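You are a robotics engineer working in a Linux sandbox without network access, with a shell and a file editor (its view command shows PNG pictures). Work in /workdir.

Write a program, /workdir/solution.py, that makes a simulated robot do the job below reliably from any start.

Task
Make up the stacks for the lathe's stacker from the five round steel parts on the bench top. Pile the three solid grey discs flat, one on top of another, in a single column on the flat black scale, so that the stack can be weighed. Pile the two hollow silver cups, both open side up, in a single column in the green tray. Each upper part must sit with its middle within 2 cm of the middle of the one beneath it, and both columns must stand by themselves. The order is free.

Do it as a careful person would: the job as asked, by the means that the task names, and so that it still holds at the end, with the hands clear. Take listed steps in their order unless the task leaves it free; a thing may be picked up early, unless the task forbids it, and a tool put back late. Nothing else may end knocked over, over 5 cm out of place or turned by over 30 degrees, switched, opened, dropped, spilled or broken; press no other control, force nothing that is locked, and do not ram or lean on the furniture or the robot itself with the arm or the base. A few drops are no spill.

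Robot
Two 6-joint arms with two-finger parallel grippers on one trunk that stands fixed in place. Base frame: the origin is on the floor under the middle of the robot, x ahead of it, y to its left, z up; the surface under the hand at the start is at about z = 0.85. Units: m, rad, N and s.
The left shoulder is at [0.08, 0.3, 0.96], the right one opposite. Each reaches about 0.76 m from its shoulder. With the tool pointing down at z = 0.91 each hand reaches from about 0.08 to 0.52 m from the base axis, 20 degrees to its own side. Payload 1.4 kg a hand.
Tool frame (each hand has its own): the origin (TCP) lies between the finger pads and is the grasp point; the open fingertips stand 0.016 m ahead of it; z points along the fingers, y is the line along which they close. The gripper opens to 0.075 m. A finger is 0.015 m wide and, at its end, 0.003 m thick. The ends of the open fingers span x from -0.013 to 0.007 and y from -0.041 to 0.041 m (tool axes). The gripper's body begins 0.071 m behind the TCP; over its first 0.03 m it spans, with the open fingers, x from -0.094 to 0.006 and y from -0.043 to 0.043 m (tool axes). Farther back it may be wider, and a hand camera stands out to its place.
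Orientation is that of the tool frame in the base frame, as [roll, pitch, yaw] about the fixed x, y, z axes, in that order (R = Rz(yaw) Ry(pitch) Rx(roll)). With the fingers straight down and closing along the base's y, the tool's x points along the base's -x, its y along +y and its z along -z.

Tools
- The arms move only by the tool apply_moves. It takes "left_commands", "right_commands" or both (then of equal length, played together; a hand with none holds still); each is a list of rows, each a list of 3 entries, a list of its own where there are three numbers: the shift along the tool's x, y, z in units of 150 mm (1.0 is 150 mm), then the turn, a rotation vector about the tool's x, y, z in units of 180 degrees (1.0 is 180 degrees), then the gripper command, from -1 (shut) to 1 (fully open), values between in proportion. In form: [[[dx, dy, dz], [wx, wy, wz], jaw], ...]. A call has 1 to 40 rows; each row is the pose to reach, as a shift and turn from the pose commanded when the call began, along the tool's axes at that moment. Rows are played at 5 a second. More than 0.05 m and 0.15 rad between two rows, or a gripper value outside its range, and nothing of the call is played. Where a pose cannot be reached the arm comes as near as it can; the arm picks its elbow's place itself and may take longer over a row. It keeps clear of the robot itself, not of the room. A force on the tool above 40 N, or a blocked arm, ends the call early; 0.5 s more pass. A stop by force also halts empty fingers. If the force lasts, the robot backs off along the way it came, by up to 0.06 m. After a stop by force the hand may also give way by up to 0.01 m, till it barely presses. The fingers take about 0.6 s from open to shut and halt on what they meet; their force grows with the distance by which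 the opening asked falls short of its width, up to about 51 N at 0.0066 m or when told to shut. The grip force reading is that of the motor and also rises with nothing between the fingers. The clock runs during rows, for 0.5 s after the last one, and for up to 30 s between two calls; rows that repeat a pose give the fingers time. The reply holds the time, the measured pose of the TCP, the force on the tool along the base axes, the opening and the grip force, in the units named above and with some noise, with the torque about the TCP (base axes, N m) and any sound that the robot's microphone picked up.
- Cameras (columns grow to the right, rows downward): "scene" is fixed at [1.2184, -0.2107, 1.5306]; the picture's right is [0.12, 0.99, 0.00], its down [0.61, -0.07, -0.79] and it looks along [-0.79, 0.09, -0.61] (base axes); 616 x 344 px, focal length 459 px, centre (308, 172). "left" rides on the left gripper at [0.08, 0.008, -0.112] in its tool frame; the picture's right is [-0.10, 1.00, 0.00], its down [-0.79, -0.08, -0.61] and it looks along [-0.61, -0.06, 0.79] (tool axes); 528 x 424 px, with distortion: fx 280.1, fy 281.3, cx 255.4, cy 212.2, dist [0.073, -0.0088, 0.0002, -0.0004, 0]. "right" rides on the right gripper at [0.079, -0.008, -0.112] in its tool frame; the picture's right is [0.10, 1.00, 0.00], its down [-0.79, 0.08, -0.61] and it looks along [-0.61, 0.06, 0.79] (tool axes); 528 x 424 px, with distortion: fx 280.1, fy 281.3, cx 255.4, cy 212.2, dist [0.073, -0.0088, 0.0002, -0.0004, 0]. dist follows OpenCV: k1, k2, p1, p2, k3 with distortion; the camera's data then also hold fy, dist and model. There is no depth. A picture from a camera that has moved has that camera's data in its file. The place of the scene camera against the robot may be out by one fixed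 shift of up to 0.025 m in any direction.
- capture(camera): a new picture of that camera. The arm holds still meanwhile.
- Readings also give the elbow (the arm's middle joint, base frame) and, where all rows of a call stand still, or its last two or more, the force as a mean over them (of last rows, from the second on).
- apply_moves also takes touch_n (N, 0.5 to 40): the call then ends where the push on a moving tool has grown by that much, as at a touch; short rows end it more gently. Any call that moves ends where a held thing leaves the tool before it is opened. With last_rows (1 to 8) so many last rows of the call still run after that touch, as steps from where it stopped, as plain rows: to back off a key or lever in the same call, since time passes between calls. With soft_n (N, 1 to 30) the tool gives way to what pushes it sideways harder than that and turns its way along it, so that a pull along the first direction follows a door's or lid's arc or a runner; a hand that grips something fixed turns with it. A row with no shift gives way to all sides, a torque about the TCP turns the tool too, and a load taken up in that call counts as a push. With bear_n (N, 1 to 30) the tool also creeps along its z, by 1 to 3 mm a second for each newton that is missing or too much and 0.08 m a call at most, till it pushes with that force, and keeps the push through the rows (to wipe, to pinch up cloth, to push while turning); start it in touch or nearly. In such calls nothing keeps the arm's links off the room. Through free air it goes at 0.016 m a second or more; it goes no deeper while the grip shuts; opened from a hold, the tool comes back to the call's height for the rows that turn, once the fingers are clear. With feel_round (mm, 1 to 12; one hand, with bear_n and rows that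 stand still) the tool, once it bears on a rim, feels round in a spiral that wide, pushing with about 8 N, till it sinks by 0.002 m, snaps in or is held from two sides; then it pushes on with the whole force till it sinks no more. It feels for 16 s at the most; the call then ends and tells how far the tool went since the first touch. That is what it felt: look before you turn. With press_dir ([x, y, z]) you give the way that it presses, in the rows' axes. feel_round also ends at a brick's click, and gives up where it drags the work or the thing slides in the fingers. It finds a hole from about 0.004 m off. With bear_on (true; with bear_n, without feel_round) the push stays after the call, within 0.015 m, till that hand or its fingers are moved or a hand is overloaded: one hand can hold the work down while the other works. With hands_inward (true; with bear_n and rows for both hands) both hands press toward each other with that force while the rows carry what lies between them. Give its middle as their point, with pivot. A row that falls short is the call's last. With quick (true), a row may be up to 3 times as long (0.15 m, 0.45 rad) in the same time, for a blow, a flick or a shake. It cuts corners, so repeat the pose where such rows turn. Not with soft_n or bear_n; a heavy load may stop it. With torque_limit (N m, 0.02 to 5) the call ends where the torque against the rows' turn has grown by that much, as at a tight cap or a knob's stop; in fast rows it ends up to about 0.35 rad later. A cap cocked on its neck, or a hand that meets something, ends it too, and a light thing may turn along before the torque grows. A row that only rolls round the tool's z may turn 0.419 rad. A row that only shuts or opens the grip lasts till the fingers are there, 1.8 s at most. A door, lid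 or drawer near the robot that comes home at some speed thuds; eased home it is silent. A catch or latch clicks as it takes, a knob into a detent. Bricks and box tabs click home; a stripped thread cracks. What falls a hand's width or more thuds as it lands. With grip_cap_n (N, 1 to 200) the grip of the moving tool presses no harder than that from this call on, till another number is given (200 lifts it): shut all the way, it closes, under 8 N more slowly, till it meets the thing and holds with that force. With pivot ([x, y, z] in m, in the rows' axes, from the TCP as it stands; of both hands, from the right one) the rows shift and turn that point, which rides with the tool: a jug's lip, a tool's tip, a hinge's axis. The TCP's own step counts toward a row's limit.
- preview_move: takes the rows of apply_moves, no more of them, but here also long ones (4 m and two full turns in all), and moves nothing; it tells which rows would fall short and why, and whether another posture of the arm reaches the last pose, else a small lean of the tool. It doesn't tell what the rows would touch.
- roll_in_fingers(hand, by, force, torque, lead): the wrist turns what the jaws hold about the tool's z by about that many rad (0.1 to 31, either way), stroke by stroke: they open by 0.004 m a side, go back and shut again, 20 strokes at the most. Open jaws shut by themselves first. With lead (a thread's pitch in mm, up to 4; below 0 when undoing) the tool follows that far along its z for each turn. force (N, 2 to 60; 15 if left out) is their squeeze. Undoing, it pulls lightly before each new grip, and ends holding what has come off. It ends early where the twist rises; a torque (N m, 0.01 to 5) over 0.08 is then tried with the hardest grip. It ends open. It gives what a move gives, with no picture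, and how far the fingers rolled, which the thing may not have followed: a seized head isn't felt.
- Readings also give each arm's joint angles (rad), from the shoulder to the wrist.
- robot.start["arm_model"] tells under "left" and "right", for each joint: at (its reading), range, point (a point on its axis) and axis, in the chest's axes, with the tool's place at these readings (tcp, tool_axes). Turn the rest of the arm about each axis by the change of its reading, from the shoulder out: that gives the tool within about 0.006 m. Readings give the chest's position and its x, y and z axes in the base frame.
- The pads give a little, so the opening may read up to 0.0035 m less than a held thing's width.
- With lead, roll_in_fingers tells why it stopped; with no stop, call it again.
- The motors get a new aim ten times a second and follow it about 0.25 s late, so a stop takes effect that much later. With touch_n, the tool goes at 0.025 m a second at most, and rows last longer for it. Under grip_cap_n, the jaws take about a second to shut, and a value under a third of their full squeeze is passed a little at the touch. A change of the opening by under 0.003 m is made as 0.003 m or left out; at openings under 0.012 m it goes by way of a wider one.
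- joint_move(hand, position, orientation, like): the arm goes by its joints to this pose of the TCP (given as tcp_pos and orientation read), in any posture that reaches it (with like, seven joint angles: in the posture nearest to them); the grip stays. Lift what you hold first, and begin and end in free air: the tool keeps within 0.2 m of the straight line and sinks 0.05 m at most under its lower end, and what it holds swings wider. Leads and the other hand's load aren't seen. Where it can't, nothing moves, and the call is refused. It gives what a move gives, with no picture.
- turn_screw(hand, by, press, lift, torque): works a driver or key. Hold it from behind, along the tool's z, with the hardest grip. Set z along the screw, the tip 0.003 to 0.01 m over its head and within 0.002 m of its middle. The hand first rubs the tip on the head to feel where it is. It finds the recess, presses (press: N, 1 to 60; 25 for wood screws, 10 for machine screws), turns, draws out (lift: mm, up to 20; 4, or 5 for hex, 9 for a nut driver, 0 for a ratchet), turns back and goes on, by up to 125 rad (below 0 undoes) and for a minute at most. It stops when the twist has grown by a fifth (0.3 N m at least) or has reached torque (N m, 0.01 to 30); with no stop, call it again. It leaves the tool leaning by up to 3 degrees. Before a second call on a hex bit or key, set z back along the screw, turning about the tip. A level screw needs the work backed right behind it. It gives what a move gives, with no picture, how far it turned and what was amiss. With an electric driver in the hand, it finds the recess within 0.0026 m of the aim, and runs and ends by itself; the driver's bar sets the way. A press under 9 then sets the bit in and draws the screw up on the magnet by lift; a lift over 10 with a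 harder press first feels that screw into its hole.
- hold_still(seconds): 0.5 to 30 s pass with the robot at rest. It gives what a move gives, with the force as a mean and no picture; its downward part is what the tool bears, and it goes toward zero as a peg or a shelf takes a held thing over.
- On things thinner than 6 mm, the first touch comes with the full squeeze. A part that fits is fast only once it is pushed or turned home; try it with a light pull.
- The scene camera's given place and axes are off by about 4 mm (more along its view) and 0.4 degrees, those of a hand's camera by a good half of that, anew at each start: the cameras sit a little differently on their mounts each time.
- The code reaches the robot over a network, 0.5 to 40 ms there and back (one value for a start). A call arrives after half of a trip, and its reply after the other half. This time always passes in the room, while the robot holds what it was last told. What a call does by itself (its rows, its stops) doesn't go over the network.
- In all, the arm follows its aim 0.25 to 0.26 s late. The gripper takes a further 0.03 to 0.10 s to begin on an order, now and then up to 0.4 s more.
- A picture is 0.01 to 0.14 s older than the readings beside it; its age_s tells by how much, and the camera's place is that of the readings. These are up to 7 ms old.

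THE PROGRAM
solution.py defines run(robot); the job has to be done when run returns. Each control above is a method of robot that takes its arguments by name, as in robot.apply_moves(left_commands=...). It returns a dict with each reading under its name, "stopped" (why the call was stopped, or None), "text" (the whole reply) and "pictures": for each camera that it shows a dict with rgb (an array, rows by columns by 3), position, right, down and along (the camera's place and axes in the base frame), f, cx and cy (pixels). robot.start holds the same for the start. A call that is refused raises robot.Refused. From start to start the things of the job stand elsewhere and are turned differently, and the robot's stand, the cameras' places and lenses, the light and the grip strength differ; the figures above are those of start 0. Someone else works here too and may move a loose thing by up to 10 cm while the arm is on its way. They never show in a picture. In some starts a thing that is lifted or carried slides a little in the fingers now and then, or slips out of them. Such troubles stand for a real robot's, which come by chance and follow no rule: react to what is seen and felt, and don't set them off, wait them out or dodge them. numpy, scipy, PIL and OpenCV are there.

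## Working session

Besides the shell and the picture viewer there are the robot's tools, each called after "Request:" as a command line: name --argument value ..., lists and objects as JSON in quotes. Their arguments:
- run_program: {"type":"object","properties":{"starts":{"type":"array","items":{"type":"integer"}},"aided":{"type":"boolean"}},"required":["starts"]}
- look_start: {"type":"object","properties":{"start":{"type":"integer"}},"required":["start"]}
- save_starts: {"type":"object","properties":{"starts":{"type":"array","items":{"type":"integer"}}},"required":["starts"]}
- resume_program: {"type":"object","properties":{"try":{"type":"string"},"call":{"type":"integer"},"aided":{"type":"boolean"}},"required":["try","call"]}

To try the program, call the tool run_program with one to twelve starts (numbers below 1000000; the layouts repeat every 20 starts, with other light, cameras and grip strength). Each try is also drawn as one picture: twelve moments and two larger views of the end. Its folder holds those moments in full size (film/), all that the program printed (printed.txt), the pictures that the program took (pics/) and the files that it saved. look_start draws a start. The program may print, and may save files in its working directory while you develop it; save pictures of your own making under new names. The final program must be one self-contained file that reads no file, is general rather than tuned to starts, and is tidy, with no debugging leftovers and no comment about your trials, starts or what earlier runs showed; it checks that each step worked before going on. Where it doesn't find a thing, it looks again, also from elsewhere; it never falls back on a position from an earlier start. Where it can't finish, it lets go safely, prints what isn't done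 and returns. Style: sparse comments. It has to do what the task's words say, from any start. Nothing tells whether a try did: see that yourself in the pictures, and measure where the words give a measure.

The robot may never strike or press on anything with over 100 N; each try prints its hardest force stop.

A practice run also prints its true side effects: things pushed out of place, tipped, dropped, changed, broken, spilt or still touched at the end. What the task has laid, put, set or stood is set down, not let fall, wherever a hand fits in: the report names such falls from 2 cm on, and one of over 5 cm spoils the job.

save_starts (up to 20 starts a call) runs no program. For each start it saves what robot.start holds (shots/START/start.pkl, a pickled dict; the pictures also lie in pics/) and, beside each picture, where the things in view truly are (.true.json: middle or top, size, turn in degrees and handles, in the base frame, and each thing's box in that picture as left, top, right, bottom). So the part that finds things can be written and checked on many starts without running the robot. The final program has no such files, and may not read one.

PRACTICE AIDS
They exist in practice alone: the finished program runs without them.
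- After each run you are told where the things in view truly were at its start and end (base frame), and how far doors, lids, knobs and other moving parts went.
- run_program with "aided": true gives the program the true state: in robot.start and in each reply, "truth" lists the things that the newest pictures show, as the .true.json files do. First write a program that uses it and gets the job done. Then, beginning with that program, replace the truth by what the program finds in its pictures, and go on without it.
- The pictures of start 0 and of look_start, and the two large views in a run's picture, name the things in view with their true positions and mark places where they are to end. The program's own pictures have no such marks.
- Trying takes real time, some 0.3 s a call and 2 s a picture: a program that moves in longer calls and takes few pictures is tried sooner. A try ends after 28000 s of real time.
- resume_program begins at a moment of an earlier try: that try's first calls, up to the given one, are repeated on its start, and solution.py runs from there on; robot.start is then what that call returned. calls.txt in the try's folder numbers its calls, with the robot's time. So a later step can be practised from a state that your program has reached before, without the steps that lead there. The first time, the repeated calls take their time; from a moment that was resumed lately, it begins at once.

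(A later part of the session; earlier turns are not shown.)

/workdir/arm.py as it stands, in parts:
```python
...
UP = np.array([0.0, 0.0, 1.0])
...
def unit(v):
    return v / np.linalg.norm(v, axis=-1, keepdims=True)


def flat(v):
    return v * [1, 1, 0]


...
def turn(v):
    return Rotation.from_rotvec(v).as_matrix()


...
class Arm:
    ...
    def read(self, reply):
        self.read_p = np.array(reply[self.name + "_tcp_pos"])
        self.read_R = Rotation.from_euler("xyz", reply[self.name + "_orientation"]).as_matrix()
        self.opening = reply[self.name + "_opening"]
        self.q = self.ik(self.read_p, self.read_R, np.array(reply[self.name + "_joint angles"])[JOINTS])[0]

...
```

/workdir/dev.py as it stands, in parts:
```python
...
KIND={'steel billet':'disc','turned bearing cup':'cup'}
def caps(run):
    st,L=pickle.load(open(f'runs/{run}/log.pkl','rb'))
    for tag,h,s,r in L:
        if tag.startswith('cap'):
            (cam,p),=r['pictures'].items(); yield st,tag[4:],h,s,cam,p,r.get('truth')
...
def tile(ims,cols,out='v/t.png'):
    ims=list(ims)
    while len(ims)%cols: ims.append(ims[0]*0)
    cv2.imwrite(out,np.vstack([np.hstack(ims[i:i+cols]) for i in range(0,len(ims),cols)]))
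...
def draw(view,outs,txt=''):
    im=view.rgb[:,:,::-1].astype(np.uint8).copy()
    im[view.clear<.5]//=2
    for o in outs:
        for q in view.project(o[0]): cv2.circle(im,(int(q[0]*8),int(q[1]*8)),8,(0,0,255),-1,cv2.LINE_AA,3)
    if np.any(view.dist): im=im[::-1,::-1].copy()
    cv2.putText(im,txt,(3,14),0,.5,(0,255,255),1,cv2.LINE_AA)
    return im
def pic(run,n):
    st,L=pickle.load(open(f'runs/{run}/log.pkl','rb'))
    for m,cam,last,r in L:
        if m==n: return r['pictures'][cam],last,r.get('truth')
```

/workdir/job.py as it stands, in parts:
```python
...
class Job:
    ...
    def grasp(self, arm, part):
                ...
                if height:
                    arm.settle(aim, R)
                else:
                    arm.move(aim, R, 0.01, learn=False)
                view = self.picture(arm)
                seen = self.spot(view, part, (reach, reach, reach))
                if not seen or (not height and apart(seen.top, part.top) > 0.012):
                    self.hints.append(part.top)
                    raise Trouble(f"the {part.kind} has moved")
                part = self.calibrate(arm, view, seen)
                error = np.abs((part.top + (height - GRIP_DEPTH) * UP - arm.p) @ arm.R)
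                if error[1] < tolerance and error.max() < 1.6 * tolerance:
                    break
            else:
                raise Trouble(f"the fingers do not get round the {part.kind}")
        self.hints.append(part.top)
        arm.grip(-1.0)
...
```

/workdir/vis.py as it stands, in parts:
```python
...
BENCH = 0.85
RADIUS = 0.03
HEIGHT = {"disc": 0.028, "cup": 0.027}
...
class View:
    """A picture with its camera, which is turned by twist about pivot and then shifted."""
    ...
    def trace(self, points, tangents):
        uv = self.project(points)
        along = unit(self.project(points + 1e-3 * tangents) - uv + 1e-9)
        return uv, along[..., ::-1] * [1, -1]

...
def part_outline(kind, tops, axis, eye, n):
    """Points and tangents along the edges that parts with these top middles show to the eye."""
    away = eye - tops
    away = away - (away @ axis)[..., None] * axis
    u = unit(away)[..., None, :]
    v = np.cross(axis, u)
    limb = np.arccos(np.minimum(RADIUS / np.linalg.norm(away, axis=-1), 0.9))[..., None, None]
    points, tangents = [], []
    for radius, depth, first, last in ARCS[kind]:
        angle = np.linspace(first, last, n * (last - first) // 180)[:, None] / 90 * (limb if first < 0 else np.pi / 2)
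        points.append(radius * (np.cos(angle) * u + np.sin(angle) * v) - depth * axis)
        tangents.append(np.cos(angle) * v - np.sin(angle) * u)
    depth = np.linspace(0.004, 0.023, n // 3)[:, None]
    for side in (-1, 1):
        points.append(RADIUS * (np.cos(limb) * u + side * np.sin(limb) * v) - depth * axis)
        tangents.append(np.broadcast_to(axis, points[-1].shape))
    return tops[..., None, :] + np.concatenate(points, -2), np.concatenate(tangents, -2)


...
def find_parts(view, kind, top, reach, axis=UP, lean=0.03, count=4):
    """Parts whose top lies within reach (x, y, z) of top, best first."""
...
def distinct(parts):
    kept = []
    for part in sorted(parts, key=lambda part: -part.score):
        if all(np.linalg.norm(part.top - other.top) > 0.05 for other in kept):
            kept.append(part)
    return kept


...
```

```bash
cd /workdir && sed -e "s/('s'[^)]*), //g" runs/012_start28/trace.txt | cut -c1-170 | sed -n 100,200p; python - <<'E'
from dev import *
ims=[]
for n in(34,151):
    p,last,T=pic('012_start28',n); ims.append(draw(View(p),[],str(n))); print(n,p['position'],p['along'],p.get('age_s'),last['right_tcp_pos'],last['right_ft_force'],last['right_opening'],[t for t in T if 'cup' in t['name']])
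tile(ims,2)
E
```

```text
     mv r [0.473, -0.234, 0.875] err [-1.0, 1.0, -2.0] rot 0 load 0.0 q2 1.96
     mv r [0.473, -0.233, 0.873] err [-0.0, 0.0, -0.0] rot 0 load -1.3 q2 1.96
     mv r [0.472, -0.233, 0.873] err [0.0, -1.0, 0.0] rot 0 load 0.0 q2 1.96
     mv r [0.473, -0.234, 0.908] err [1.0, 1.0, 0.0] rot 0 load 0.0 q2 1.88
     mv r [0.473, -0.233, 0.98] err [-1.0, 1.0, 1.0] rot 0 load 0.0 q2 1.65
     mv r [0.393, -0.247, 0.997] err [-1.0, 1.0, 1.0] rot 0 load 0.0 q2 1.57
    #87 capture right [('t', [0.472, -0.236, 0.863], 0), ('t', [0.587, -0.149, 0.863], 0)]
  near [0.472, -0.234, 0.877]: cup [0.467, -0.241, 0.877] tilt 0 s0.51
  plan tilt 30 swing 0 clear 0.015 twist [1.6, 4.8, 3.7] dz -0.010
     mv r [0.467, -0.241, 0.916] err [2.0, -1.0, -2.0] rot 0 load 0.0 q2 1.91
     mv r [0.467, -0.241, 0.916] err [-2.0, 0.0, -1.0] rot 1 load 0.0 q2 1.91
    #90 capture right [('t', [0.472, -0.236, 0.863], 0), ('t', [0.587, -0.149, 0.863], 0)]
   spot cup [0.471, -0.235, 0.876] tilt 3 s0.56 d [4.0, 6.0, -1.0]
     mv r [0.472, -0.234, 0.916] err [1.0, -1.0, 1.0] rot 1 load 0.0 q2 1.86
    #92 capture right [('t', [0.472, -0.236, 0.863], 0), ('t', [0.587, -0.149, 0.863], 0)]
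   spot cup [0.472, -0.233, 0.877] tilt 1 s0.55 d [-0.0, 1.0, -0.0]
     mv r [0.471, -0.232, 0.874] err [0.0, -1.0, -0.0] rot 0 load 0.0 q2 1.98
    #94 capture right [('t', [0.472, -0.236, 0.863], 0), ('t', [0.587, -0.149, 0.863], 0)]
   spot cup [0.47, -0.233, 0.878] tilt 0 s0.63 d [-1.0, -0.0, 1.0]
     mv r [0.472, -0.233, 0.89] err [0.0, 0.0, 0.0] rot 0 load 2.8 q2 1.93
     mv r [0.472, -0.233, 0.95] err [-1.0, -0.0, 0.0] rot 0 load 2.8 q2 1.76
     mv r [0.606, -0.469, 0.95] err [1.0, -2.0, 6.0] rot 1 load 2.8 q2 0.64
    #99 capture right [('t', [0.598, -0.46, 0.921], 3), ('t', [0.587, -0.149, 0.863], 0)]
   spot cup [0.606, -0.47, 0.96] tilt 2 s0.67 d [-1.0, 1.0, -0.0]
   grip [-0.0, 1.0, -4.0]
   box tray ([0.641, -0.495, 0.849], 0.21)
Trying again: the tray is not where it stood
     mv r [0.608, -0.471, 0.973] err [2.0, -1.0, 8.0] rot 1 load 2.8 q2 0.42
     mv r [0.473, -0.233, 0.95] err [-1.0, 0.0, 2.0] rot 0 load 2.8 q2 1.74
     mv r [0.473, -0.233, 0.889] err [0.0, -0.0, -2.0] rot 0 load 2.8 q2 1.93
     mv r [0.473, -0.233, 0.876] err [0.0, 0.0, -0.0] rot 0 load 2.8 q2 1.96
     mv r [0.473, -0.233, 0.876] err [-1.0, 0.0, -3.0] rot 0 load 0.0 q2 1.96
     mv r [0.472, -0.233, 0.873] err [-0.0, 0.0, -0.0] rot 0 load -1.3 q2 1.96
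     mv r [0.472, -0.233, 0.873] err [0.0, -1.0, 0.0] rot 0 load 0.0 q2 1.96
     mv r [0.473, -0.233, 0.908] err [1.0, 0.0, 2.0] rot 0 load 0.0 q2 1.87
     mv r [0.473, -0.233, 0.98] err [1.0, 0.0, 1.0] rot 0 load 0.0 q2 1.63
     mv r [0.392, -0.246, 0.997] err [-1.0, 1.0, 1.0] rot 0 load 0.0 q2 1.58
    #111 capture right [('t', [0.472, -0.235, 0.863], 0), ('t', [0.587, -0.149, 0.863], 0)]
  near [0.47, -0.233, 0.877]: cup [0.465, -0.241, 0.877] tilt 0 s0.52
  plan tilt 30 swing 0 clear 0.015 twist [2.0, 5.4, 4.3] dz -0.010
     mv r [0.465, -0.241, 0.916] err [-1.0, -1.0, -6.0] rot 0 load 0.0 q2 1.95
     mv r [0.465, -0.241, 0.916] err [-1.0, 0.0, 2.0] rot 0 load 0.0 q2 1.93
    #114 capture right [('t', [0.472, -0.235, 0.863], 0), ('t', [0.587, -0.149, 0.863], 0)]
   spot cup [0.471, -0.234, 0.876] tilt 3 s0.54 d [6.0, 7.0, -1.0]
     mv r [0.472, -0.233, 0.916] err [1.0, 1.0, 2.0] rot 0 load 0.0 q2 1.86
    #116 capture right [('t', [0.472, -0.235, 0.863], 0), ('t', [0.587, -0.149, 0.863], 0)]
   spot cup [0.472, -0.232, 0.875] tilt 0 s0.57 d [0.0, 1.0, -2.0]
     mv r [0.472, -0.232, 0.874] err [0.0, 0.0, -1.0] rot 0 load 0.0 q2 1.97
    #118 capture right [('t', [0.472, -0.235, 0.863], 0), ('t', [0.587, -0.149, 0.863], 0)]
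   spot cup [0.47, -0.231, 0.879] tilt 0 s0.64 d [-2.0, 0.0, 2.0]
     mv r [0.472, -0.231, 0.888] err [-0.0, -1.0, 1.0] rot 0 load 2.8 q2 1.93
     mv r [0.472, -0.232, 0.948] err [-0.0, 0.0, -1.0] rot 0 load 2.8 q2 1.76
     mv r [0.603, -0.468, 0.948] err [-1.0, -2.0, 3.0] rot 0 load 2.8 q2 0.69
    #123 capture right [('t', [0.595, -0.461, 0.93], 3), ('t', [0.587, -0.149, 0.863], 0)]
   spot cup [0.598, -0.468, 0.955] tilt 1 s0.68 d [-2.0, 2.0, -1.0]
   grip [2.0, 1.0, -7.0]
   box tray ([0.631, -0.485, 0.864], 0.43)
   base [0.631, -0.485, 0.854] shift [0.007, 0.004, 0.0]
     mv r [0.607, -0.478, 0.949] err [-0.0, 2.0, -1.0] rot 1 load 2.8 q2 0.63
    #125 capture right [('t', [0.603, -0.466, 0.935], 1), ('t', [0.587, -0.149, 0.863], 0)]
   spot cup [0.602, -0.474, 0.953] tilt 1 s0.67 d [0.0, 0.0, -0.0]
   grip [2.0, 1.0, -6.0]
   box tray ([0.627, -0.486, 0.854], 0.44)
   base [0.627, -0.486, 0.854] shift [0.002, 0.003, 0.0]
     mv r [0.607, -0.481, 0.949] err [-0.0, 1.0, -5.0] rot 1 load 2.8 q2 0.64
    #127 capture right [('t', [0.603, -0.47, 0.931], 1), ('t', [0.587, -0.149, 0.863], 0)]
   spot cup [0.602, -0.478, 0.95] tilt 0 s0.68 d [-0.0, -0.0, 0.0]
   grip [2.0, 1.0, -7.0]
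   box tray ([0.626, -0.486, 0.855], 0.47)
   base [0.626, -0.486, 0.854] shift [0.002, 0.003, 0.0]
     mv r [0.631, -0.488, 0.892] err [2.0, -0.0, 0.0] rot 0 load 2.8 q2 0.62
     mv r [0.631, -0.488, 0.892] err [-2.0, 1.0, -9.0] rot 1 load 2.8 q2 0.64
     mv r [0.631, -0.488, 0.892] err [2.0, 1.0, 11.0] rot 1 load 2.8 q2 0.61
     mv r [0.631, -0.488, 0.879] err [1.0, -1.0, 2.0] rot 0 load 2.8 q2 0.70
     mv r [0.631, -0.49, 0.881] err [0.0, -0.0, -2.0] rot 0 load 0.0 q2 0.71
     mv r [0.632, -0.49, 0.879] err [-0.0, 0.0, -1.0] rot 0 load -1.3 q2 0.71
     mv r [0.631, -0.49, 0.878] err [0.0, -0.0, 0.0] rot 0 load 0.0 q2 0.71
     mv r [0.631, -0.49, 0.914] err [4.0, -1.0, 13.0] rot 2 load 0.0 q2 0.45
     mv r [0.55, -0.461, 0.971] err [-5.0, 4.0, -9.0] rot 2 load 0.0 q2 0.75
    #138 capture right [('t', [0.629, -0.479, 0.867], 0), ('t', [0.587, -0.149, 0.863], 0)]
   spot None d None
Trying again: the cup does not sit as it should
     mv r [0.541, -0.455, 0.98] err [3.0, -1.0, 6.0] rot 1 load 0.0 q2 0.65
     mv r [0.55, -0.461, 1.001] err [4.0, -2.0, 9.0] rot 1 load 0.0 q2 0.93
    #141 capture right [('t', [0.629, -0.479, 0.867], 0), ('t', [0.587, -0.149, 0.863], 0)]
  near [0.626, -0.486, 0.881]: cup [0.617, -0.489, 0.881] tilt 0 s0.70
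  plan tilt 30 swing 0 clear 0.018 twist [0.1, 6.2, 5.4] dz -0.010
     mv r [0.617, -0.489, 0.92] err [4.0, -2.0, 3.0] rot 2 load 0.0 q2 0.77
     mv r [0.617, -0.489, 0.92] err [-1.0, 1.0, 1.0] rot 0 load 0.0 q2 0.75
    #144 capture right [('t', [0.629, -0.479, 0.867], 0), ('t', [0.587, -0.149, 0.863], 0)]
   spot cup [0.626, -0.486, 0.883] tilt 1 s0.72 d [8.0, 3.0, 2.0]
     mv r [0.626, -0.486, 0.878] err [-1.0, 3.0, -2.0] rot 0 load 0.0 q2 0.80
    #146 capture right [('t', [0.629, -0.479, 0.867], 0), ('t', [0.587, -0.149, 0.863], 0)]
   spot cup [0.627, -0.484, 0.881] tilt 1 s0.72 d [0.0, 1.0, 0.0]
     mv r [0.626, -0.482, 0.892] err [-2.0, 1.0, -5.0] rot 1 load 2.8 q2 0.70
     mv r [0.6, -0.474, 0.948] err [0.0, 2.0, -7.0] rot 1 load 2.8 q2 0.66
     mv r [0.606, -0.479, 0.948] err [-0.0, 2.0, 0.0] rot 0 load 2.8 q2 0.67
    #151 capture right [('t', [0.609, -0.47, 0.937], 1), ('t', [0.587, -0.149, 0.863], 0)]
   spot cup [0.608, -0.477, 0.954] tilt 1 s0.64 d [1.0, 1.0, -1.0]
   grip [-4.0, 2.0, -3.0]
   box tray ([0.625, -0.484, 0.852], 0.49)
34 [ 0.4845 -0.4381  1.0068] [ 0.9223 -0.2333 -0.3081] 0.018 [0.6104, -0.4709, 0.9601] [-13.4, 4.7, -8.8] 0.0589 [{'name': 'turned bearing cup', 'centre': [0.598, -0.46, 0.914], 'size': [0.06, 0.06, 0.027], 'yaw': 115.0, 'tilt': 4, 'foot_top_z': [0.898, 0.931]}, {'name': 'turned bearing cup', 'centre': [0.587, -0.149, 0.863], 'size': [0.06, 0.06, 0.027], 'yaw': 133.0, 'tilt': 0, 'foot_top_z': [0.85, 0.877]}]
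151 [ 0.4786 -0.4512  1.008 ] [ 0.9339 -0.1855 -0.3057] 0.026 [0.6053, -0.4778, 0.9608] [3.0, -0.1, -3.1] 0.0588 [{'name': 'turned bearing cup', 'centre': [0.609, -0.47, 0.937], 'size': [0.06, 0.06, 0.027], 'yaw': 117.0, 'tilt': 1, 'foot_top_z': [0.923, 0.951]}, {'name': 'turned bearing cup', 'centre': [0.587, -0.149, 0.863], 'size': [0.06, 0.06, 0.027], 'yaw': 133.0, 'tilt': 0, 'foot_top_z': [0.85, 0.877]}]
```

View /workdir/v/t.png

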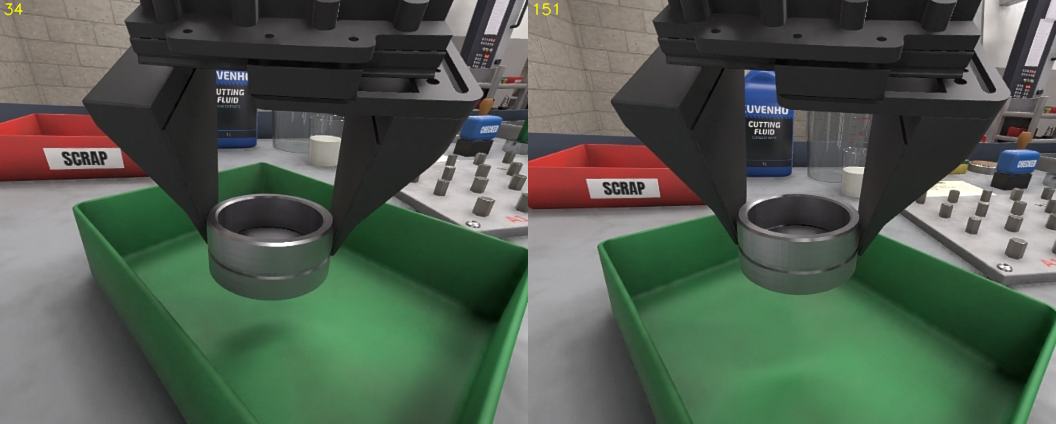

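```bash
cd /workdir && python - <<'E'
from dev import *
st,L=pickle.load(open('runs/012_start28/log.pkl','rb'))
for n,cam,last,r in L:
    if n in(34,56,73,99,123,125,127,138,141,144,151,179):
        p=r['pictures'][cam]; t=[t for t in r['truth'] if 'cup' in t['name']]; t=max(t,key=lambda t:t['centre'][2])
        print(n,p['age_s'],last['time'],r.get('time'),last['right_tcp_pos'],r.get('right_tcp_pos'),np.round(p['position'],4),last['right_ft_force'],t['centre'],t['tilt'],last['right_joint angles'])
print(r.keys(),p.keys())
E
sed -n 30,36p runs/012_start28/calls.txt
```

```text
34 0.018 51.4 None [0.6104, -0.4709, 0.9601] None [ 0.4845 -0.4381  1.0068] [-13.4, 4.7, -8.8] [0.598, -0.46, 0.914] 4 [-0.284, 0.929, 0.0, 0.627, 0.979, 1.623, -0.026]
56 0.04 85.2 None [0.615, -0.4729, 0.9638] None [ 0.5162 -0.3811  0.994 ] [-17.0, 3.0, -7.7] [0.607, -0.465, 0.919] 4 [-0.213, 0.908, 0.0, 0.688, 0.918, 1.988, 0.415]
73 0.028 113.5 None [0.6058, -0.4714, 0.9608] None [ 0.4793 -0.4446  1.0083] [-16.8, 5.2, -9.4] [0.6, -0.461, 0.924] 2 [-0.291, 0.892, 0.0, 0.691, 0.951, 1.593, -0.073]
99 0.038 150.5 None [0.6079, -0.4711, 0.9665] None [ 0.4805 -0.4451  1.0131] [-16.0, 4.2, -7.6] [0.598, -0.46, 0.921] 3 [-0.29, 0.908, 0.0, 0.641, 0.981, 1.592, -0.082]
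123 0.02 185.6 None [0.602, -0.47, 0.9603] None [ 0.4757 -0.4468  1.0097] [-14.7, 4.7, -7.5] [0.595, -0.461, 0.93] 3 [-0.293, 0.888, 0.0, 0.693, 0.969, 1.58, -0.099]
125 0.024 187.3 None [0.6064, -0.4765, 0.9583] None [ 0.48   -0.4524  1.0071] [-3.5, 1.7, -4.1] [0.603, -0.466, 0.935] 1 [-0.305, 0.93, 0.0, 0.625, 0.99, 1.573, -0.098]
127 0.044 189.0 None [0.6066, -0.4799, 0.9549] None [ 0.4803 -0.4543  1.0033] [2.8, -0.6, -4.1] [0.603, -0.47, 0.931] 1 [-0.309, 0.925, 0.0, 0.649, 0.967, 1.58, -0.094]
138 0.038 203.3 None [0.5457, -0.4568, 0.9726] None [ 0.4293 -0.4355  1.0431] [12.0, -4.1, 3.5] [0.629, -0.479, 0.867] 0 [-0.304, 0.799, 0.0, 0.747, 1.176, 1.571, -0.091]
141 0.046 206.0 None [0.5539, -0.4633, 1.0198] None [ 0.4264 -0.4374  1.0655] [7.4, -2.1, 3.2] [0.629, -0.479, 0.867] 0 [-0.309, 0.616, 0.0, 0.934, 0.972, 1.581, -0.096]
144 0.042 211.8 None [0.616, -0.4874, 0.9311] None [ 0.4887 -0.4605  0.9756] [-6.2, 2.0, -0.6] [0.629, -0.479, 0.867] 0 [-0.318, 0.925, 0.0, 0.756, 0.833, 1.569, -0.089]
151 0.026 220.5 None [0.6053, -0.4778, 0.9608] None [ 0.4786 -0.4512  1.008 ] [3.0, -0.1, -3.1] [0.609, -0.47, 0.937] 1 [-0.302, 0.899, 0.0, 0.679, 0.955, 1.588, -0.091]
179 0.025 261.6 None [0.6232, -0.487, 0.9651] None [ 0.4911 -0.4607  0.9946] [-8.2, 3.3, -4.8] [0.628, -0.481, 0.942] 0 [-0.312, 0.817, 0.0, 0.873, 0.709, 1.571, -0.105]
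dict_keys(['stopped', 'text', 'taken', 'truth', 'pictures']) dict_keys(['position', 'right', 'down', 'along', 'f', 'cx', 'cy', 'fy', 'dist', 'model', 'age_s', 'rgb'])
30 45.1 s apply_moves
31 46.5 s apply_moves
32 48.4 s apply_moves
33 51.4 s apply_moves
34 51.4 s capture
35 53.2 s apply_moves
36 56.2 s apply_moves
```

```bash
cd /workdir && cp solution.py /tmp/sol_012.py && cat > solution.py <<'E'
import numpy as np
def run(robot):
    s=robot.start; print(s['time'],s['right_tcp_pos'],s['right_ft_force'],s['right_joint angles'])
    for i in range(4):
        r=robot.capture(camera='right'); p=r['pictures']['right']
        print(p['age_s'],np.round(p['position'],4),[(t['centre'],t['tilt']) for t in r['truth'] if 'cup' in t['name']][0])
        s=robot.apply_moves(right_commands=[[[0,0,0],[0,0,0],-1]]); print(s['time'],s['right_tcp_pos'],s['right_ft_force'],s['right_joint angles'])
E
```

```text
(no output)
```

Request:
resume_program --try "012_start28" --call 33 --aided true

```text
start 28: the program ran to its end; ended at 54 s after 8 calls; force stops 0; side effects: cup c2 is still touched; picture: runs/013_start28/film.png
truly, at the start (base frame, m): steel billet middle [0.497, 0.172, 0.864], turned -73.0 degrees; parts scale pan top [0.548, 0.02, 0.868], turned -90.0 degrees; steel billet middle [0.599, 0.181, 0.864], turned -43.0 degrees; steel billet middle [0.46, 0.282, 0.864], turned -40.0 degrees; turned bearing cup middle [0.478, -0.259, 0.863], turned 140.0 degrees; pass tray top [0.627, -0.476, 0.854], turned 30.0 degrees; turned bearing cup middle [0.587, -0.149, 0.863], turned 133.0 degrees; parts scale tare button middle [0.444, -0.035, 0.869], slid to -0.0 (shut 0.0, open 0.002); pass tray middle [0.627, -0.476, 0.877], turned 30.0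 degrees; parts scale middle [0.53, 0.02, 0.859], turned -90.0 degrees; left bench drawer middle [0.582, -0.524, 0.713], slid to 0.0 (shut 0.0, open 0.38)
truly, at the end (base frame, m): steel billet middle [0.497, 0.172, 0.864], turned -73.0 degrees; parts scale pan top [0.548, 0.02, 0.868], turned -90.0 degrees; steel billet middle [0.599, 0.181, 0.864], turned -43.0 degrees; steel billet middle [0.46, 0.282, 0.864], turned -40.0 degrees; turned bearing cup middle [0.607, -0.462, 0.936], turned 115.0 degrees; pass tray top [0.627, -0.476, 0.854], turned 30.0 degrees; turned bearing cup middle [0.587, -0.149, 0.863], turned 133.0 degrees; pass tray middle [0.627, -0.476, 0.877], turned 30.0 degrees; coolant sample beaker middle [0.925, -0.64, 0.888], turned -90.0 degrees; scrap tray middle [0.97, -0.295, 0.877], turned -90.0 degrees; parts scale tare button middle [0.444, -0.035, 0.869], slid to -0.0 (shut 0.0, open 0.002)
truly, parts that move: parts scale tare button slides from 0 (shut) to 2 (open) mm: -0 at the start, -0 to -0 on the way, -0 at the end; left bench drawer slides from 0 (shut) to 380 (open) mm: 0 at the start, 0 to 0 on the way, 0 at the end
51.4 [0.6104, -0.4712, 0.9603] [-13.8, 4.0, -6.4] [-0.284, 0.929, 0.0, 0.627, 0.979, 1.623, -0.026]
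0.032 [ 0.4852 -0.4382  1.007 ] ([0.599, -0.46, 0.915], 4)
52.1 [0.6059, -0.4699, 0.9553] [-10.9, 2.5, -7.0] [-0.284, 0.929, 0.0, 0.637, 0.991, 1.623, -0.026]
0.014 [ 0.4819 -0.4375  1.0058] ([0.606, -0.462, 0.934], 1)
52.9 [0.6074, -0.4703, 0.9581] [-11.3, 4.1, -7.2] [-0.284, 0.929, 0.0, 0.628, 0.991, 1.623, -0.026]
0.029 [ 0.4826 -0.4378  1.0071] ([0.607, -0.462, 0.936], 1)
53.6 [0.6075, -0.4703, 0.9582] [-10.7, 2.7, -6.8] [-0.284, 0.929, 0.0, 0.628, 0.991, 1.623, -0.026]
0.034 [ 0.4827 -0.4378  1.0071] ([0.607, -0.462, 0.936], 1)
54.3 [0.6075, -0.4703, 0.9582] [-9.9, 1.9, -6.9] [-0.284, 0.929, 0.0, 0.628, 0.991, 1.623, -0.026]
```

```bash
cd /workdir && cp /tmp/sol_012.py solution.py && python - <<'E'
from dev import *
ims=[]
for run,n in(('012_start24',122),('012_start24',126),('012_start24',169),('012_start27',77),('012_start27',79),('012_start20',95)):
    p,last,T=pic(run,n); ims.append(draw(View(p),[],f'{run} {n}'))
tile(ims,3)
E
```

```text
(no output)
```

View /workdir/v/t.png

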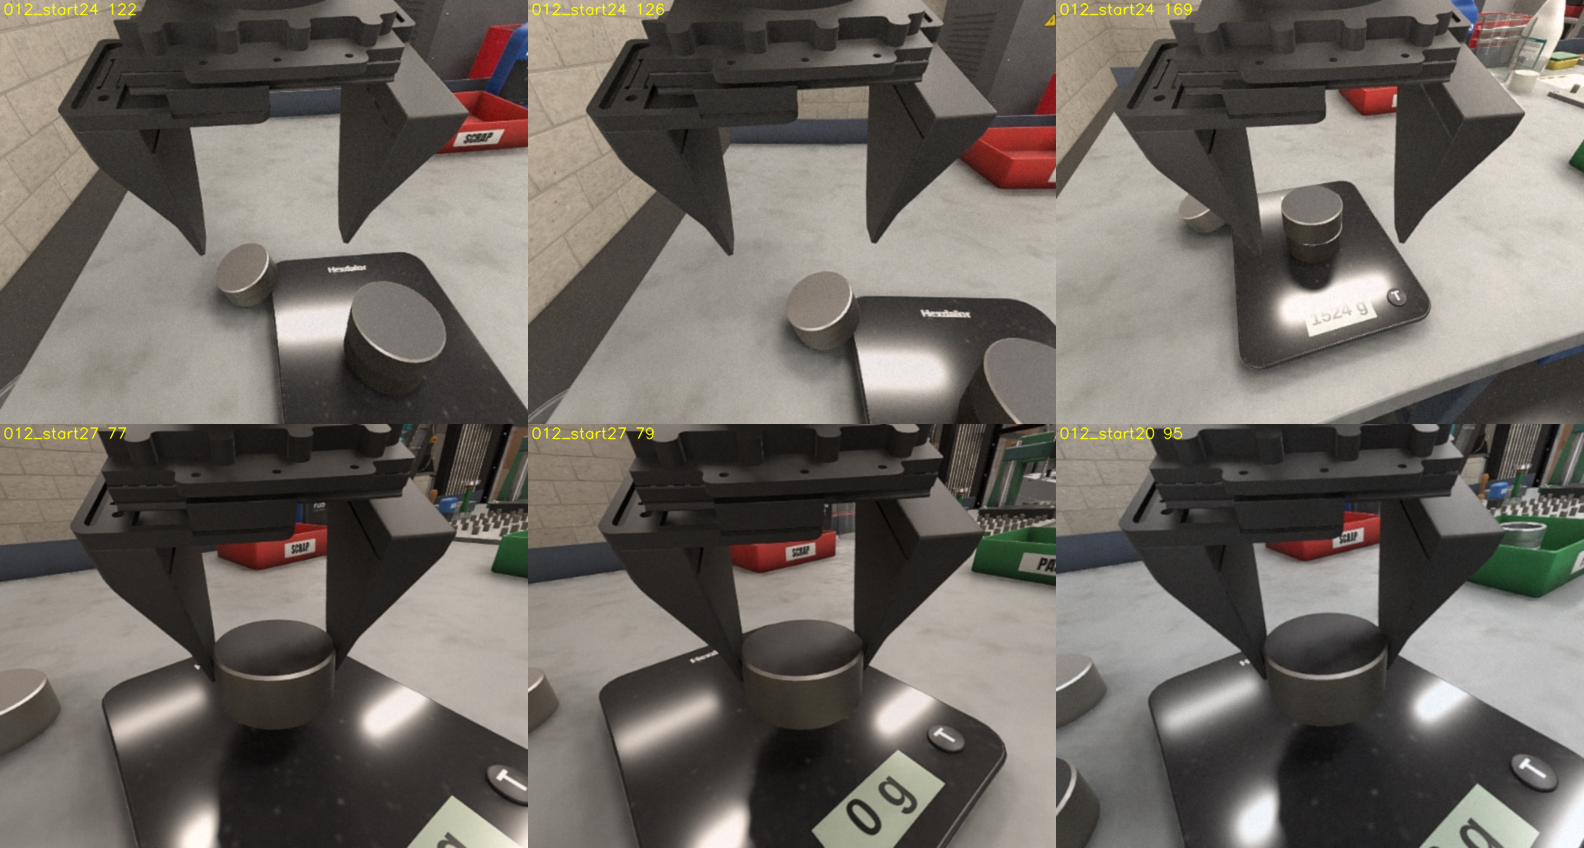

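```bash
cd /workdir && cat > /tmp/mv.py <<'E'
import sys,glob,pickle; sys.path.insert(0,'/workdir')
from dev import *
for run in sorted(sum([glob.glob(f'runs/{a}') for a in sys.argv[1:]],[])):
    st,L=pickle.load(open(f'{run}/log.pkl','rb'))
    tr=open(f'{run}/trace.txt').read().split('\n')
    for i,l in enumerate(tr):
        if 'has moved' in l:
            caps=[x for x in tr[:i] if 'capture' in x][-2:]
            A,B=[eval(c[c.index('['):]) for c in caps]
            a=[x for x in A if not any(np.hypot(*np.subtract(x[1],y[1])[:2])<.005 for y in B)]
            b=[x for x in B if not any(np.hypot(*np.subtract(x[1],y[1])[:2])<.005 for y in A)]
            print(run,caps[1].split()[0],a,'->',b)
E
python /tmp/mv.py '012_*'; grep -B8 -A16 "has moved" runs/012_start30/trace.txt | sed -e "s/('s'[^)]*), //g" | cut -c1-170
```

```text
runs/012_start24 #248 [('s', [0.593, 0.359, 0.892], 0)] -> [('s', [0.598, 0.358, 0.892], 0)]
runs/012_start26 #40 [('t', [0.604, -0.089, 0.863], 0)] -> [('t', [0.658, -0.147, 0.863], 0)]
runs/012_start29 #11 [('t', [0.473, -0.126, 0.863], 0)] -> [('t', [0.421, -0.122, 0.863], 0)]
runs/012_start30 #11 [('t', [0.477, -0.167, 0.863], 0)] -> [('t', [0.529, -0.112, 0.863], 0)]
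runs/012_start32 #39 [('t', [0.685, -0.167, 0.863], 0)] -> [('t', [0.628, -0.117, 0.863], 0)]
 survey [('disc', [0.54, 0.19], 0.74), ('cup', [0.67, -0.13], 0.73), ('disc', [0.45, 0.29], 0.68), ('disc', [0.71, 0.21], 0.62), ('cup', [0.49, -0.16], 0.58)] [('scale', 
     mv r [0.41, -0.189, 0.997] err [0.0, -1.0, -2.0] rot 0 load 0.0 q2 1.38
    #9 capture right [('t', [0.477, -0.167, 0.863], 0), ('t', [0.656, -0.129, 0.863], 0)]
  near [0.486, -0.165, 0.877]: cup [0.475, -0.169, 0.877] tilt 0 s0.53
  plan tilt 22 swing 0 clear 0.015 twist [2.3, 1.6, -0.6] dz 0.000
     mv r [0.475, -0.169, 0.916] err [-1.0, -0.0, -0.0] rot 0 load 0.0 q2 1.57
    #11 capture right [('t', [0.529, -0.112, 0.863], 0), ('t', [0.656, -0.129, 0.863], 0)]
   spot None d None
Trying again: the cup has moved
     mv r [0.473, -0.169, 0.98] err [0.0, -0.0, 1.0] rot 0 load 0.0 q2 1.33
     mv r [0.398, -0.193, 0.997] err [-0.0, 1.0, 1.0] rot 0 load 0.0 q2 1.48
    #14 capture right [('t', [0.529, -0.112, 0.863], 0), ('t', [0.656, -0.129, 0.863], 0)]
  near [0.475, -0.169, 0.877]: cup [0.518, -0.115, 0.877] tilt 0 s0.54
     mv r [0.444, -0.145, 0.997] err [-0.0, 1.0, -1.0] rot 0 load 0.0 q2 1.16
    #16 capture right [('t', [0.529, -0.112, 0.863], 0), ('t', [0.656, -0.129, 0.863], 0)]
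  near [0.518, -0.115, 0.877]: cup [0.526, -0.112, 0.877] tilt 0 s0.55
  plan tilt 18 swing 30 clear 0.013 twist [1.9, 1.8, -0.4] dz 0.000
     mv r [0.526, -0.112, 0.916] err [0.0, -2.0, 1.0] rot 0 load 0.0 q2 0.85
     mv r [0.526, -0.112, 0.916] err [0.0, 0.0, 0.0] rot 0 load 0.0 q2 0.83
    #19 capture right [('t', [0.529, -0.112, 0.863], 0), ('t', [0.656, -0.129, 0.863], 0)]
   spot cup [0.531, -0.108, 0.877] tilt 2 s0.65 d [6.0, 4.0, -0.0]
     mv r [0.53, -0.107, 0.874] err [2.0, 1.0, 0.0] rot 0 load 0.0 q2 1.00
    #21 capture right [('t', [0.529, -0.112, 0.863], 0), ('t', [0.656, -0.129, 0.863], 0)]
   spot cup [0.53, -0.106, 0.878] tilt 1 s0.62 d [0.0, 1.0, 1.0]
     mv r [0.532, -0.106, 0.89] err [-0.0, -0.0, 1.0] rot 0 load 2.8 q2 0.93
```

```bash
cd /workdir && cat > /tmp/g1.py <<'E'
import sys,time,re; sys.path.insert(0,'/workdir')
from dev import *
from multiprocessing import Pool
def general(view,kind,point):
    found=[]
    for lean,n in((0,1),(25,6),(55,8),(90,10)):
        for az in np.arange(n)*2*np.pi/n:
            axis=turn(az*UP)@turn([0,np.radians(lean),0])@UP
            if axis@unit(view.eye-point)<-.1: continue
            top=flat(point)+(BENCH+.008+RADIUS*np.hypot(*axis[:2])+HEIGHT[kind]*axis[2]/2)*UP+HEIGHT[kind]/2*axis
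            found+=find_parts(view,kind,top,(.11,.11,.018),axis,.2 if lean else .06,3)
    return distinct(found)
def one(a):
    run,n,kind=a
    p,last,T=pic(run,n); v=View(p); h='left' if kind=='disc' else 'right'
    tcp=np.array(last[h+'_tcp_pos']); point=flat(tcp+.09*unit(flat(tcp-[.08,.3 if h=='left' else -.3,0])))+.878*UP
    t0=time.time(); F=general(v,kind,point); line=f'{run} {n} {kind} {time.time()-t0:.0f}s '
    for f in F[:4]:
        t=min([t for t in T if t['name'] in KIND],key=lambda t:np.linalg.norm(t['centre']-f.middle)); d=np.linalg.norm(t['centre']-f.middle)
        line+=f"| {'OK' if d<.035 else 'x '} {f.score:.2f} tilt {np.degrees(np.arccos(f.axis[2])):.0f}"+(f"/{t['tilt']} " if d<.035 else ' ')
    return line,draw(v,[part_outline(kind,f.top,f.axis,v.eye,24) for f in F[:3]],' '.join(f'{f.score:.2f}' for f in F[:3]))
if __name__=='__main__':
    A=[('012_start24',n,'disc') for n in(122,124,126,133,135,137,139,143,169,175,177)]+[('012_start28',n,'cup') for n in(25,64,141)]+[('012_start20',9,'cup'),('012_start30',14,'cup')]
    R=Pool(2).map(one,A)
    for l,_ in R: print(l)
    tile([cv2.resize(i,None,fx=.75,fy=.75,interpolation=cv2.INTER_AREA) for _,i in R],4)
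E
OMP_NUM_THREADS=1 python /tmp/g1.py
```

```text
012_start24 122 disc 8s | OK 0.65 tilt 42/0 | x  0.62 tilt 33 | OK 0.59 tilt 21/22 | x  0.56 tilt 83 
012_start24 124 disc 8s | x  0.61 tilt 41 | x  0.58 tilt 57 | x  0.56 tilt 87 | OK 0.53 tilt 45/0 
012_start24 126 disc 16s | OK 0.63 tilt 21/22 | x  0.57 tilt 84 | x  0.57 tilt 53 | x  0.56 tilt 88 
012_start24 133 disc 9s | OK 0.69 tilt 3/0 | x  0.59 tilt 55 | x  0.59 tilt 82 | x  0.57 tilt 60 
012_start24 135 disc 11s | x  0.70 tilt 44 | x  0.38 tilt 40 | x  0.37 tilt 22 | x  0.27 tilt 60 
012_start24 137 disc 13s | x  0.57 tilt 51 | x  0.55 tilt 51 | OK 0.50 tilt 43/22 | x  0.48 tilt 57 
012_start24 139 disc 12s | x  0.56 tilt 59 | x  0.40 tilt 45 | x  0.39 tilt 85 | x  0.36 tilt 53 
012_start24 143 disc 16s | x  0.50 tilt 62 | x  0.45 tilt 25 | x  0.39 tilt 26 | x  0.32 tilt 52 
012_start24 169 disc 7s | OK 0.71 tilt 2/0 | x  0.59 tilt 55 | x  0.57 tilt 60 | x  0.56 tilt 60 
012_start24 175 disc 7s | OK 0.67 tilt 21/22 | x  0.56 tilt 55 | x  0.55 tilt 90 | x  0.53 tilt 55 
012_start24 177 disc 15s | OK 0.60 tilt 21/22 | x  0.58 tilt 56 | x  0.57 tilt 56 | x  0.53 tilt 94 
012_start28 25 cup 27s | OK 0.56 tilt 14/0 | x  0.51 tilt 30 | x  0.35 tilt 54 | x  0.22 tilt 86 
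012_start28 64 cup 28s | OK 0.63 tilt 46/0 | x  0.47 tilt 24 | x  0.46 tilt 87 | x  0.42 tilt 50 
012_start28 141 cup 27s | OK 0.69 tilt 6/0 | x  0.50 tilt 29 | x  0.49 tilt 29 | x  0.41 tilt 90 
012_start20 9 cup 23s | x  0.50 tilt 24 | OK 0.44 tilt 2/0 | x  0.36 tilt 55 | x  0.34 tilt 49 
012_start30 14 cup 12s | OK 0.54 tilt 2/0 | x  0.52 tilt 92 | x  0.39 tilt 53 | OK 0.38 tilt 45/0 
```

View /workdir/v/t.png

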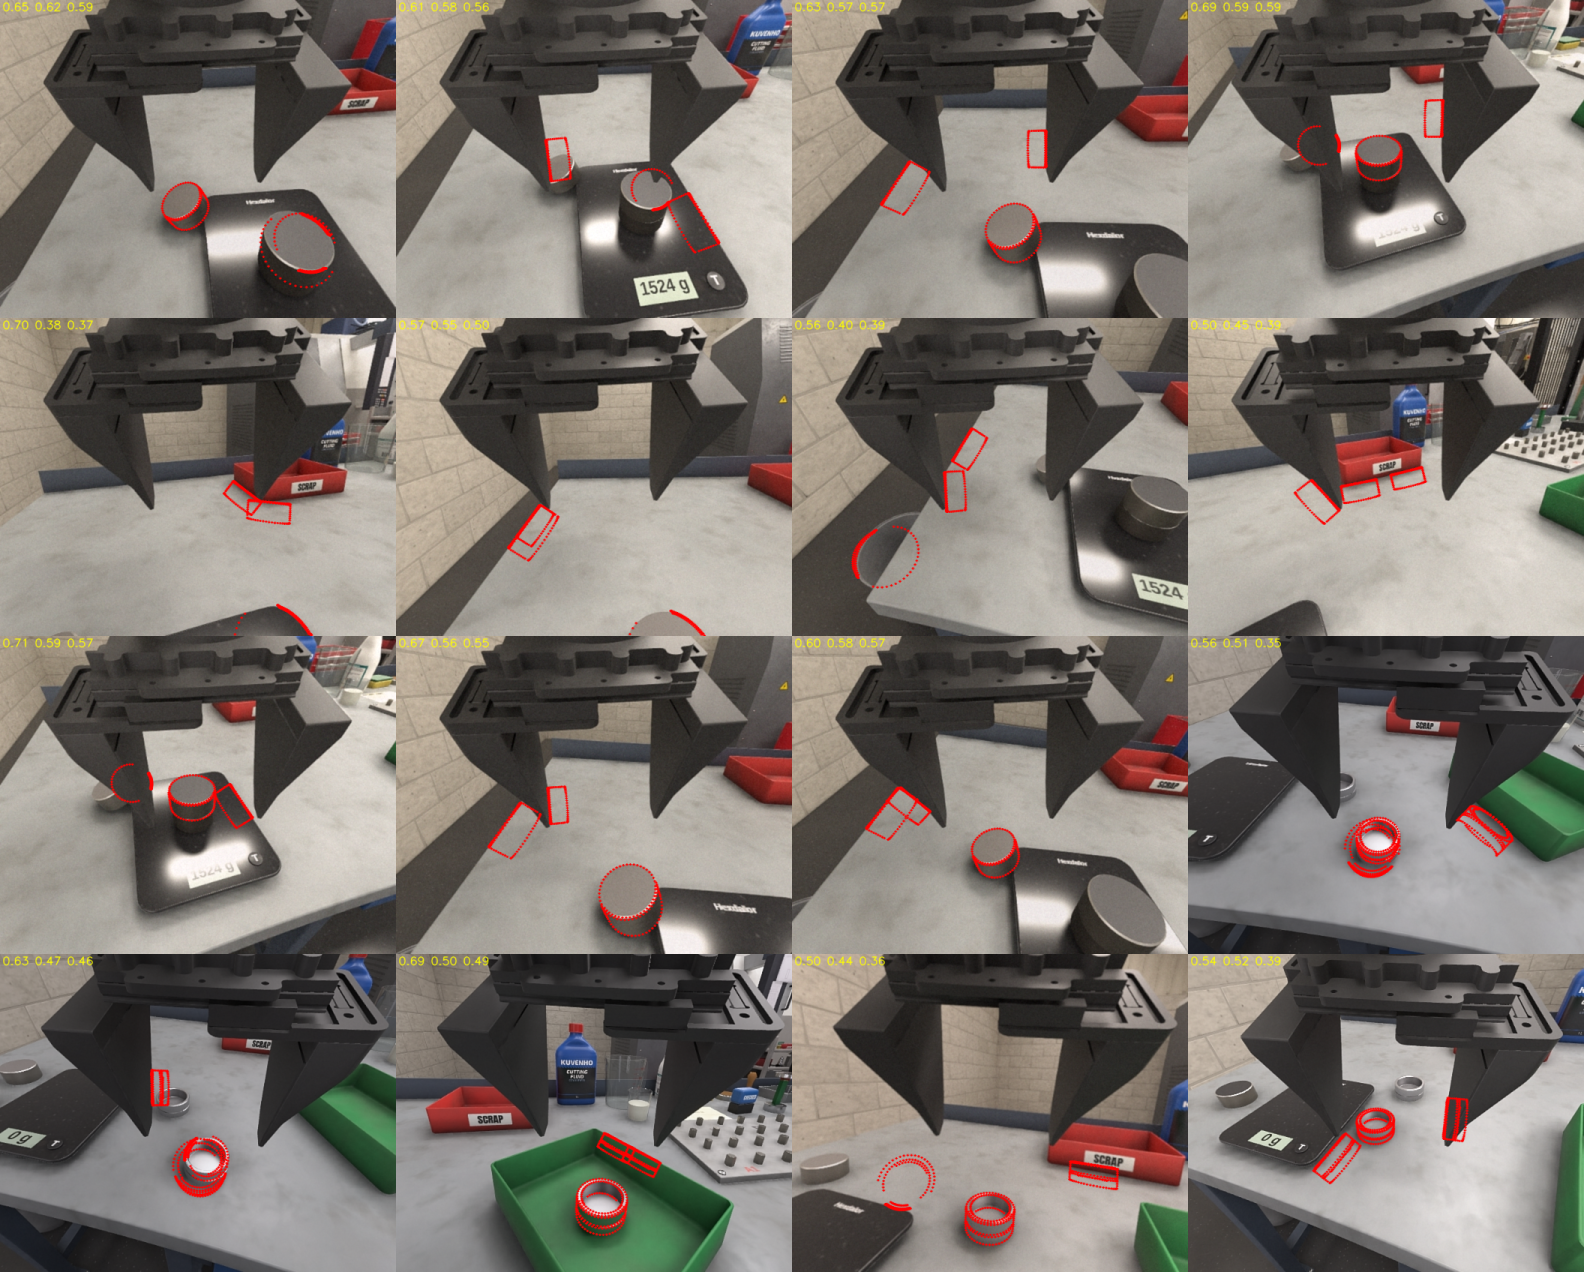

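```bash
cd /workdir && python - <<'E'
def sub(f,a,b):
    s=open(f).read(); assert s.count(a)==1,(f,a,s.count(a)); open(f,'w').write(s.replace(a,b))
sub('vis.py','''        angle = np.linspace(first, last, n * (last - first) // 180)[:, None] / 90 * (limb if first < 0 else np.pi / 2)
''','''        quarter = limb if first < 0 and depth > 0.002 else np.full_like(limb, np.pi / 2)
        angle = np.linspace(first, last, n * (last - first) // 180)[:, None] / 90 * quarter
''')
E
sed -i 's/if axis@unit(view.eye-point)<-.1: continue/if axis@unit(view.eye-point)<.15: continue/; s/    return distinct(found)/    return distinct([f for f in found if f.axis@unit(view.eye-f.top)>.35])/' /tmp/g1.py; OMP_NUM_THREADS=1 python /tmp/g1.py
```

```text
012_start24 122 disc 6s | x  0.66 tilt 38 | OK 0.59 tilt 21/22 | x  0.49 tilt 1 | OK 0.48 tilt 41/0 
012_start24 124 disc 5s | x  0.54 tilt 44 | x  0.52 tilt 27 | OK 0.49 tilt 48/0 | OK 0.40 tilt 98/22 
012_start24 126 disc 6s | OK 0.62 tilt 21/22 | x  0.49 tilt 29 | x  0.26 tilt 89 
012_start24 133 disc 6s | OK 0.69 tilt 3/0 | OK 0.52 tilt 35/0 | x  0.49 tilt 52 | x  0.37 tilt 28 
012_start24 135 disc 9s | x  0.50 tilt 42 | x  0.22 tilt 58 | x  0.17 tilt 61 | x  0.16 tilt 61 
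012_start24 137 disc 13s | OK 0.47 tilt 43/22 | x  0.40 tilt 74 | x  0.28 tilt 54 | x  0.27 tilt 47 
012_start24 139 disc 5s | x  0.35 tilt 55 | x  0.34 tilt 45 | x  0.31 tilt 24 | x  0.28 tilt 54 
012_start24 143 disc 8s | x  0.36 tilt 52 | x  0.27 tilt 78 | x  0.25 tilt 2 | x  0.20 tilt 64 
012_start24 169 disc 12s | OK 0.72 tilt 2/0 | OK 0.56 tilt 34/0 | x  0.37 tilt 45 | x  0.36 tilt 52 
012_start24 175 disc 6s | OK 0.66 tilt 21/22 | x  0.37 tilt 72 | x  0.35 tilt 41 | x  0.22 tilt 95 
012_start24 177 disc 7s | OK 0.58 tilt 21/22 | x  0.53 tilt 22 | x  0.23 tilt 84 
012_start28 25 cup 16s | OK 0.62 tilt 46/0 | x  0.50 tilt 29 | x  0.19 tilt 86 
012_start28 64 cup 31s | OK 0.63 tilt 46/0 | x  0.53 tilt 47 | OK 0.27 tilt 65/0 | x  0.18 tilt 83 
012_start28 141 cup 27s | OK 0.69 tilt 6/0 
012_start20 9 cup 24s | OK 0.43 tilt 2/0 | x  0.30 tilt 54 | x  0.28 tilt 18 | x  0.26 tilt 26 
012_start30 14 cup 19s | OK 0.54 tilt 2/0 | x  0.36 tilt 19 | x  0.26 tilt 55 | x  0.13 tilt 93 
```

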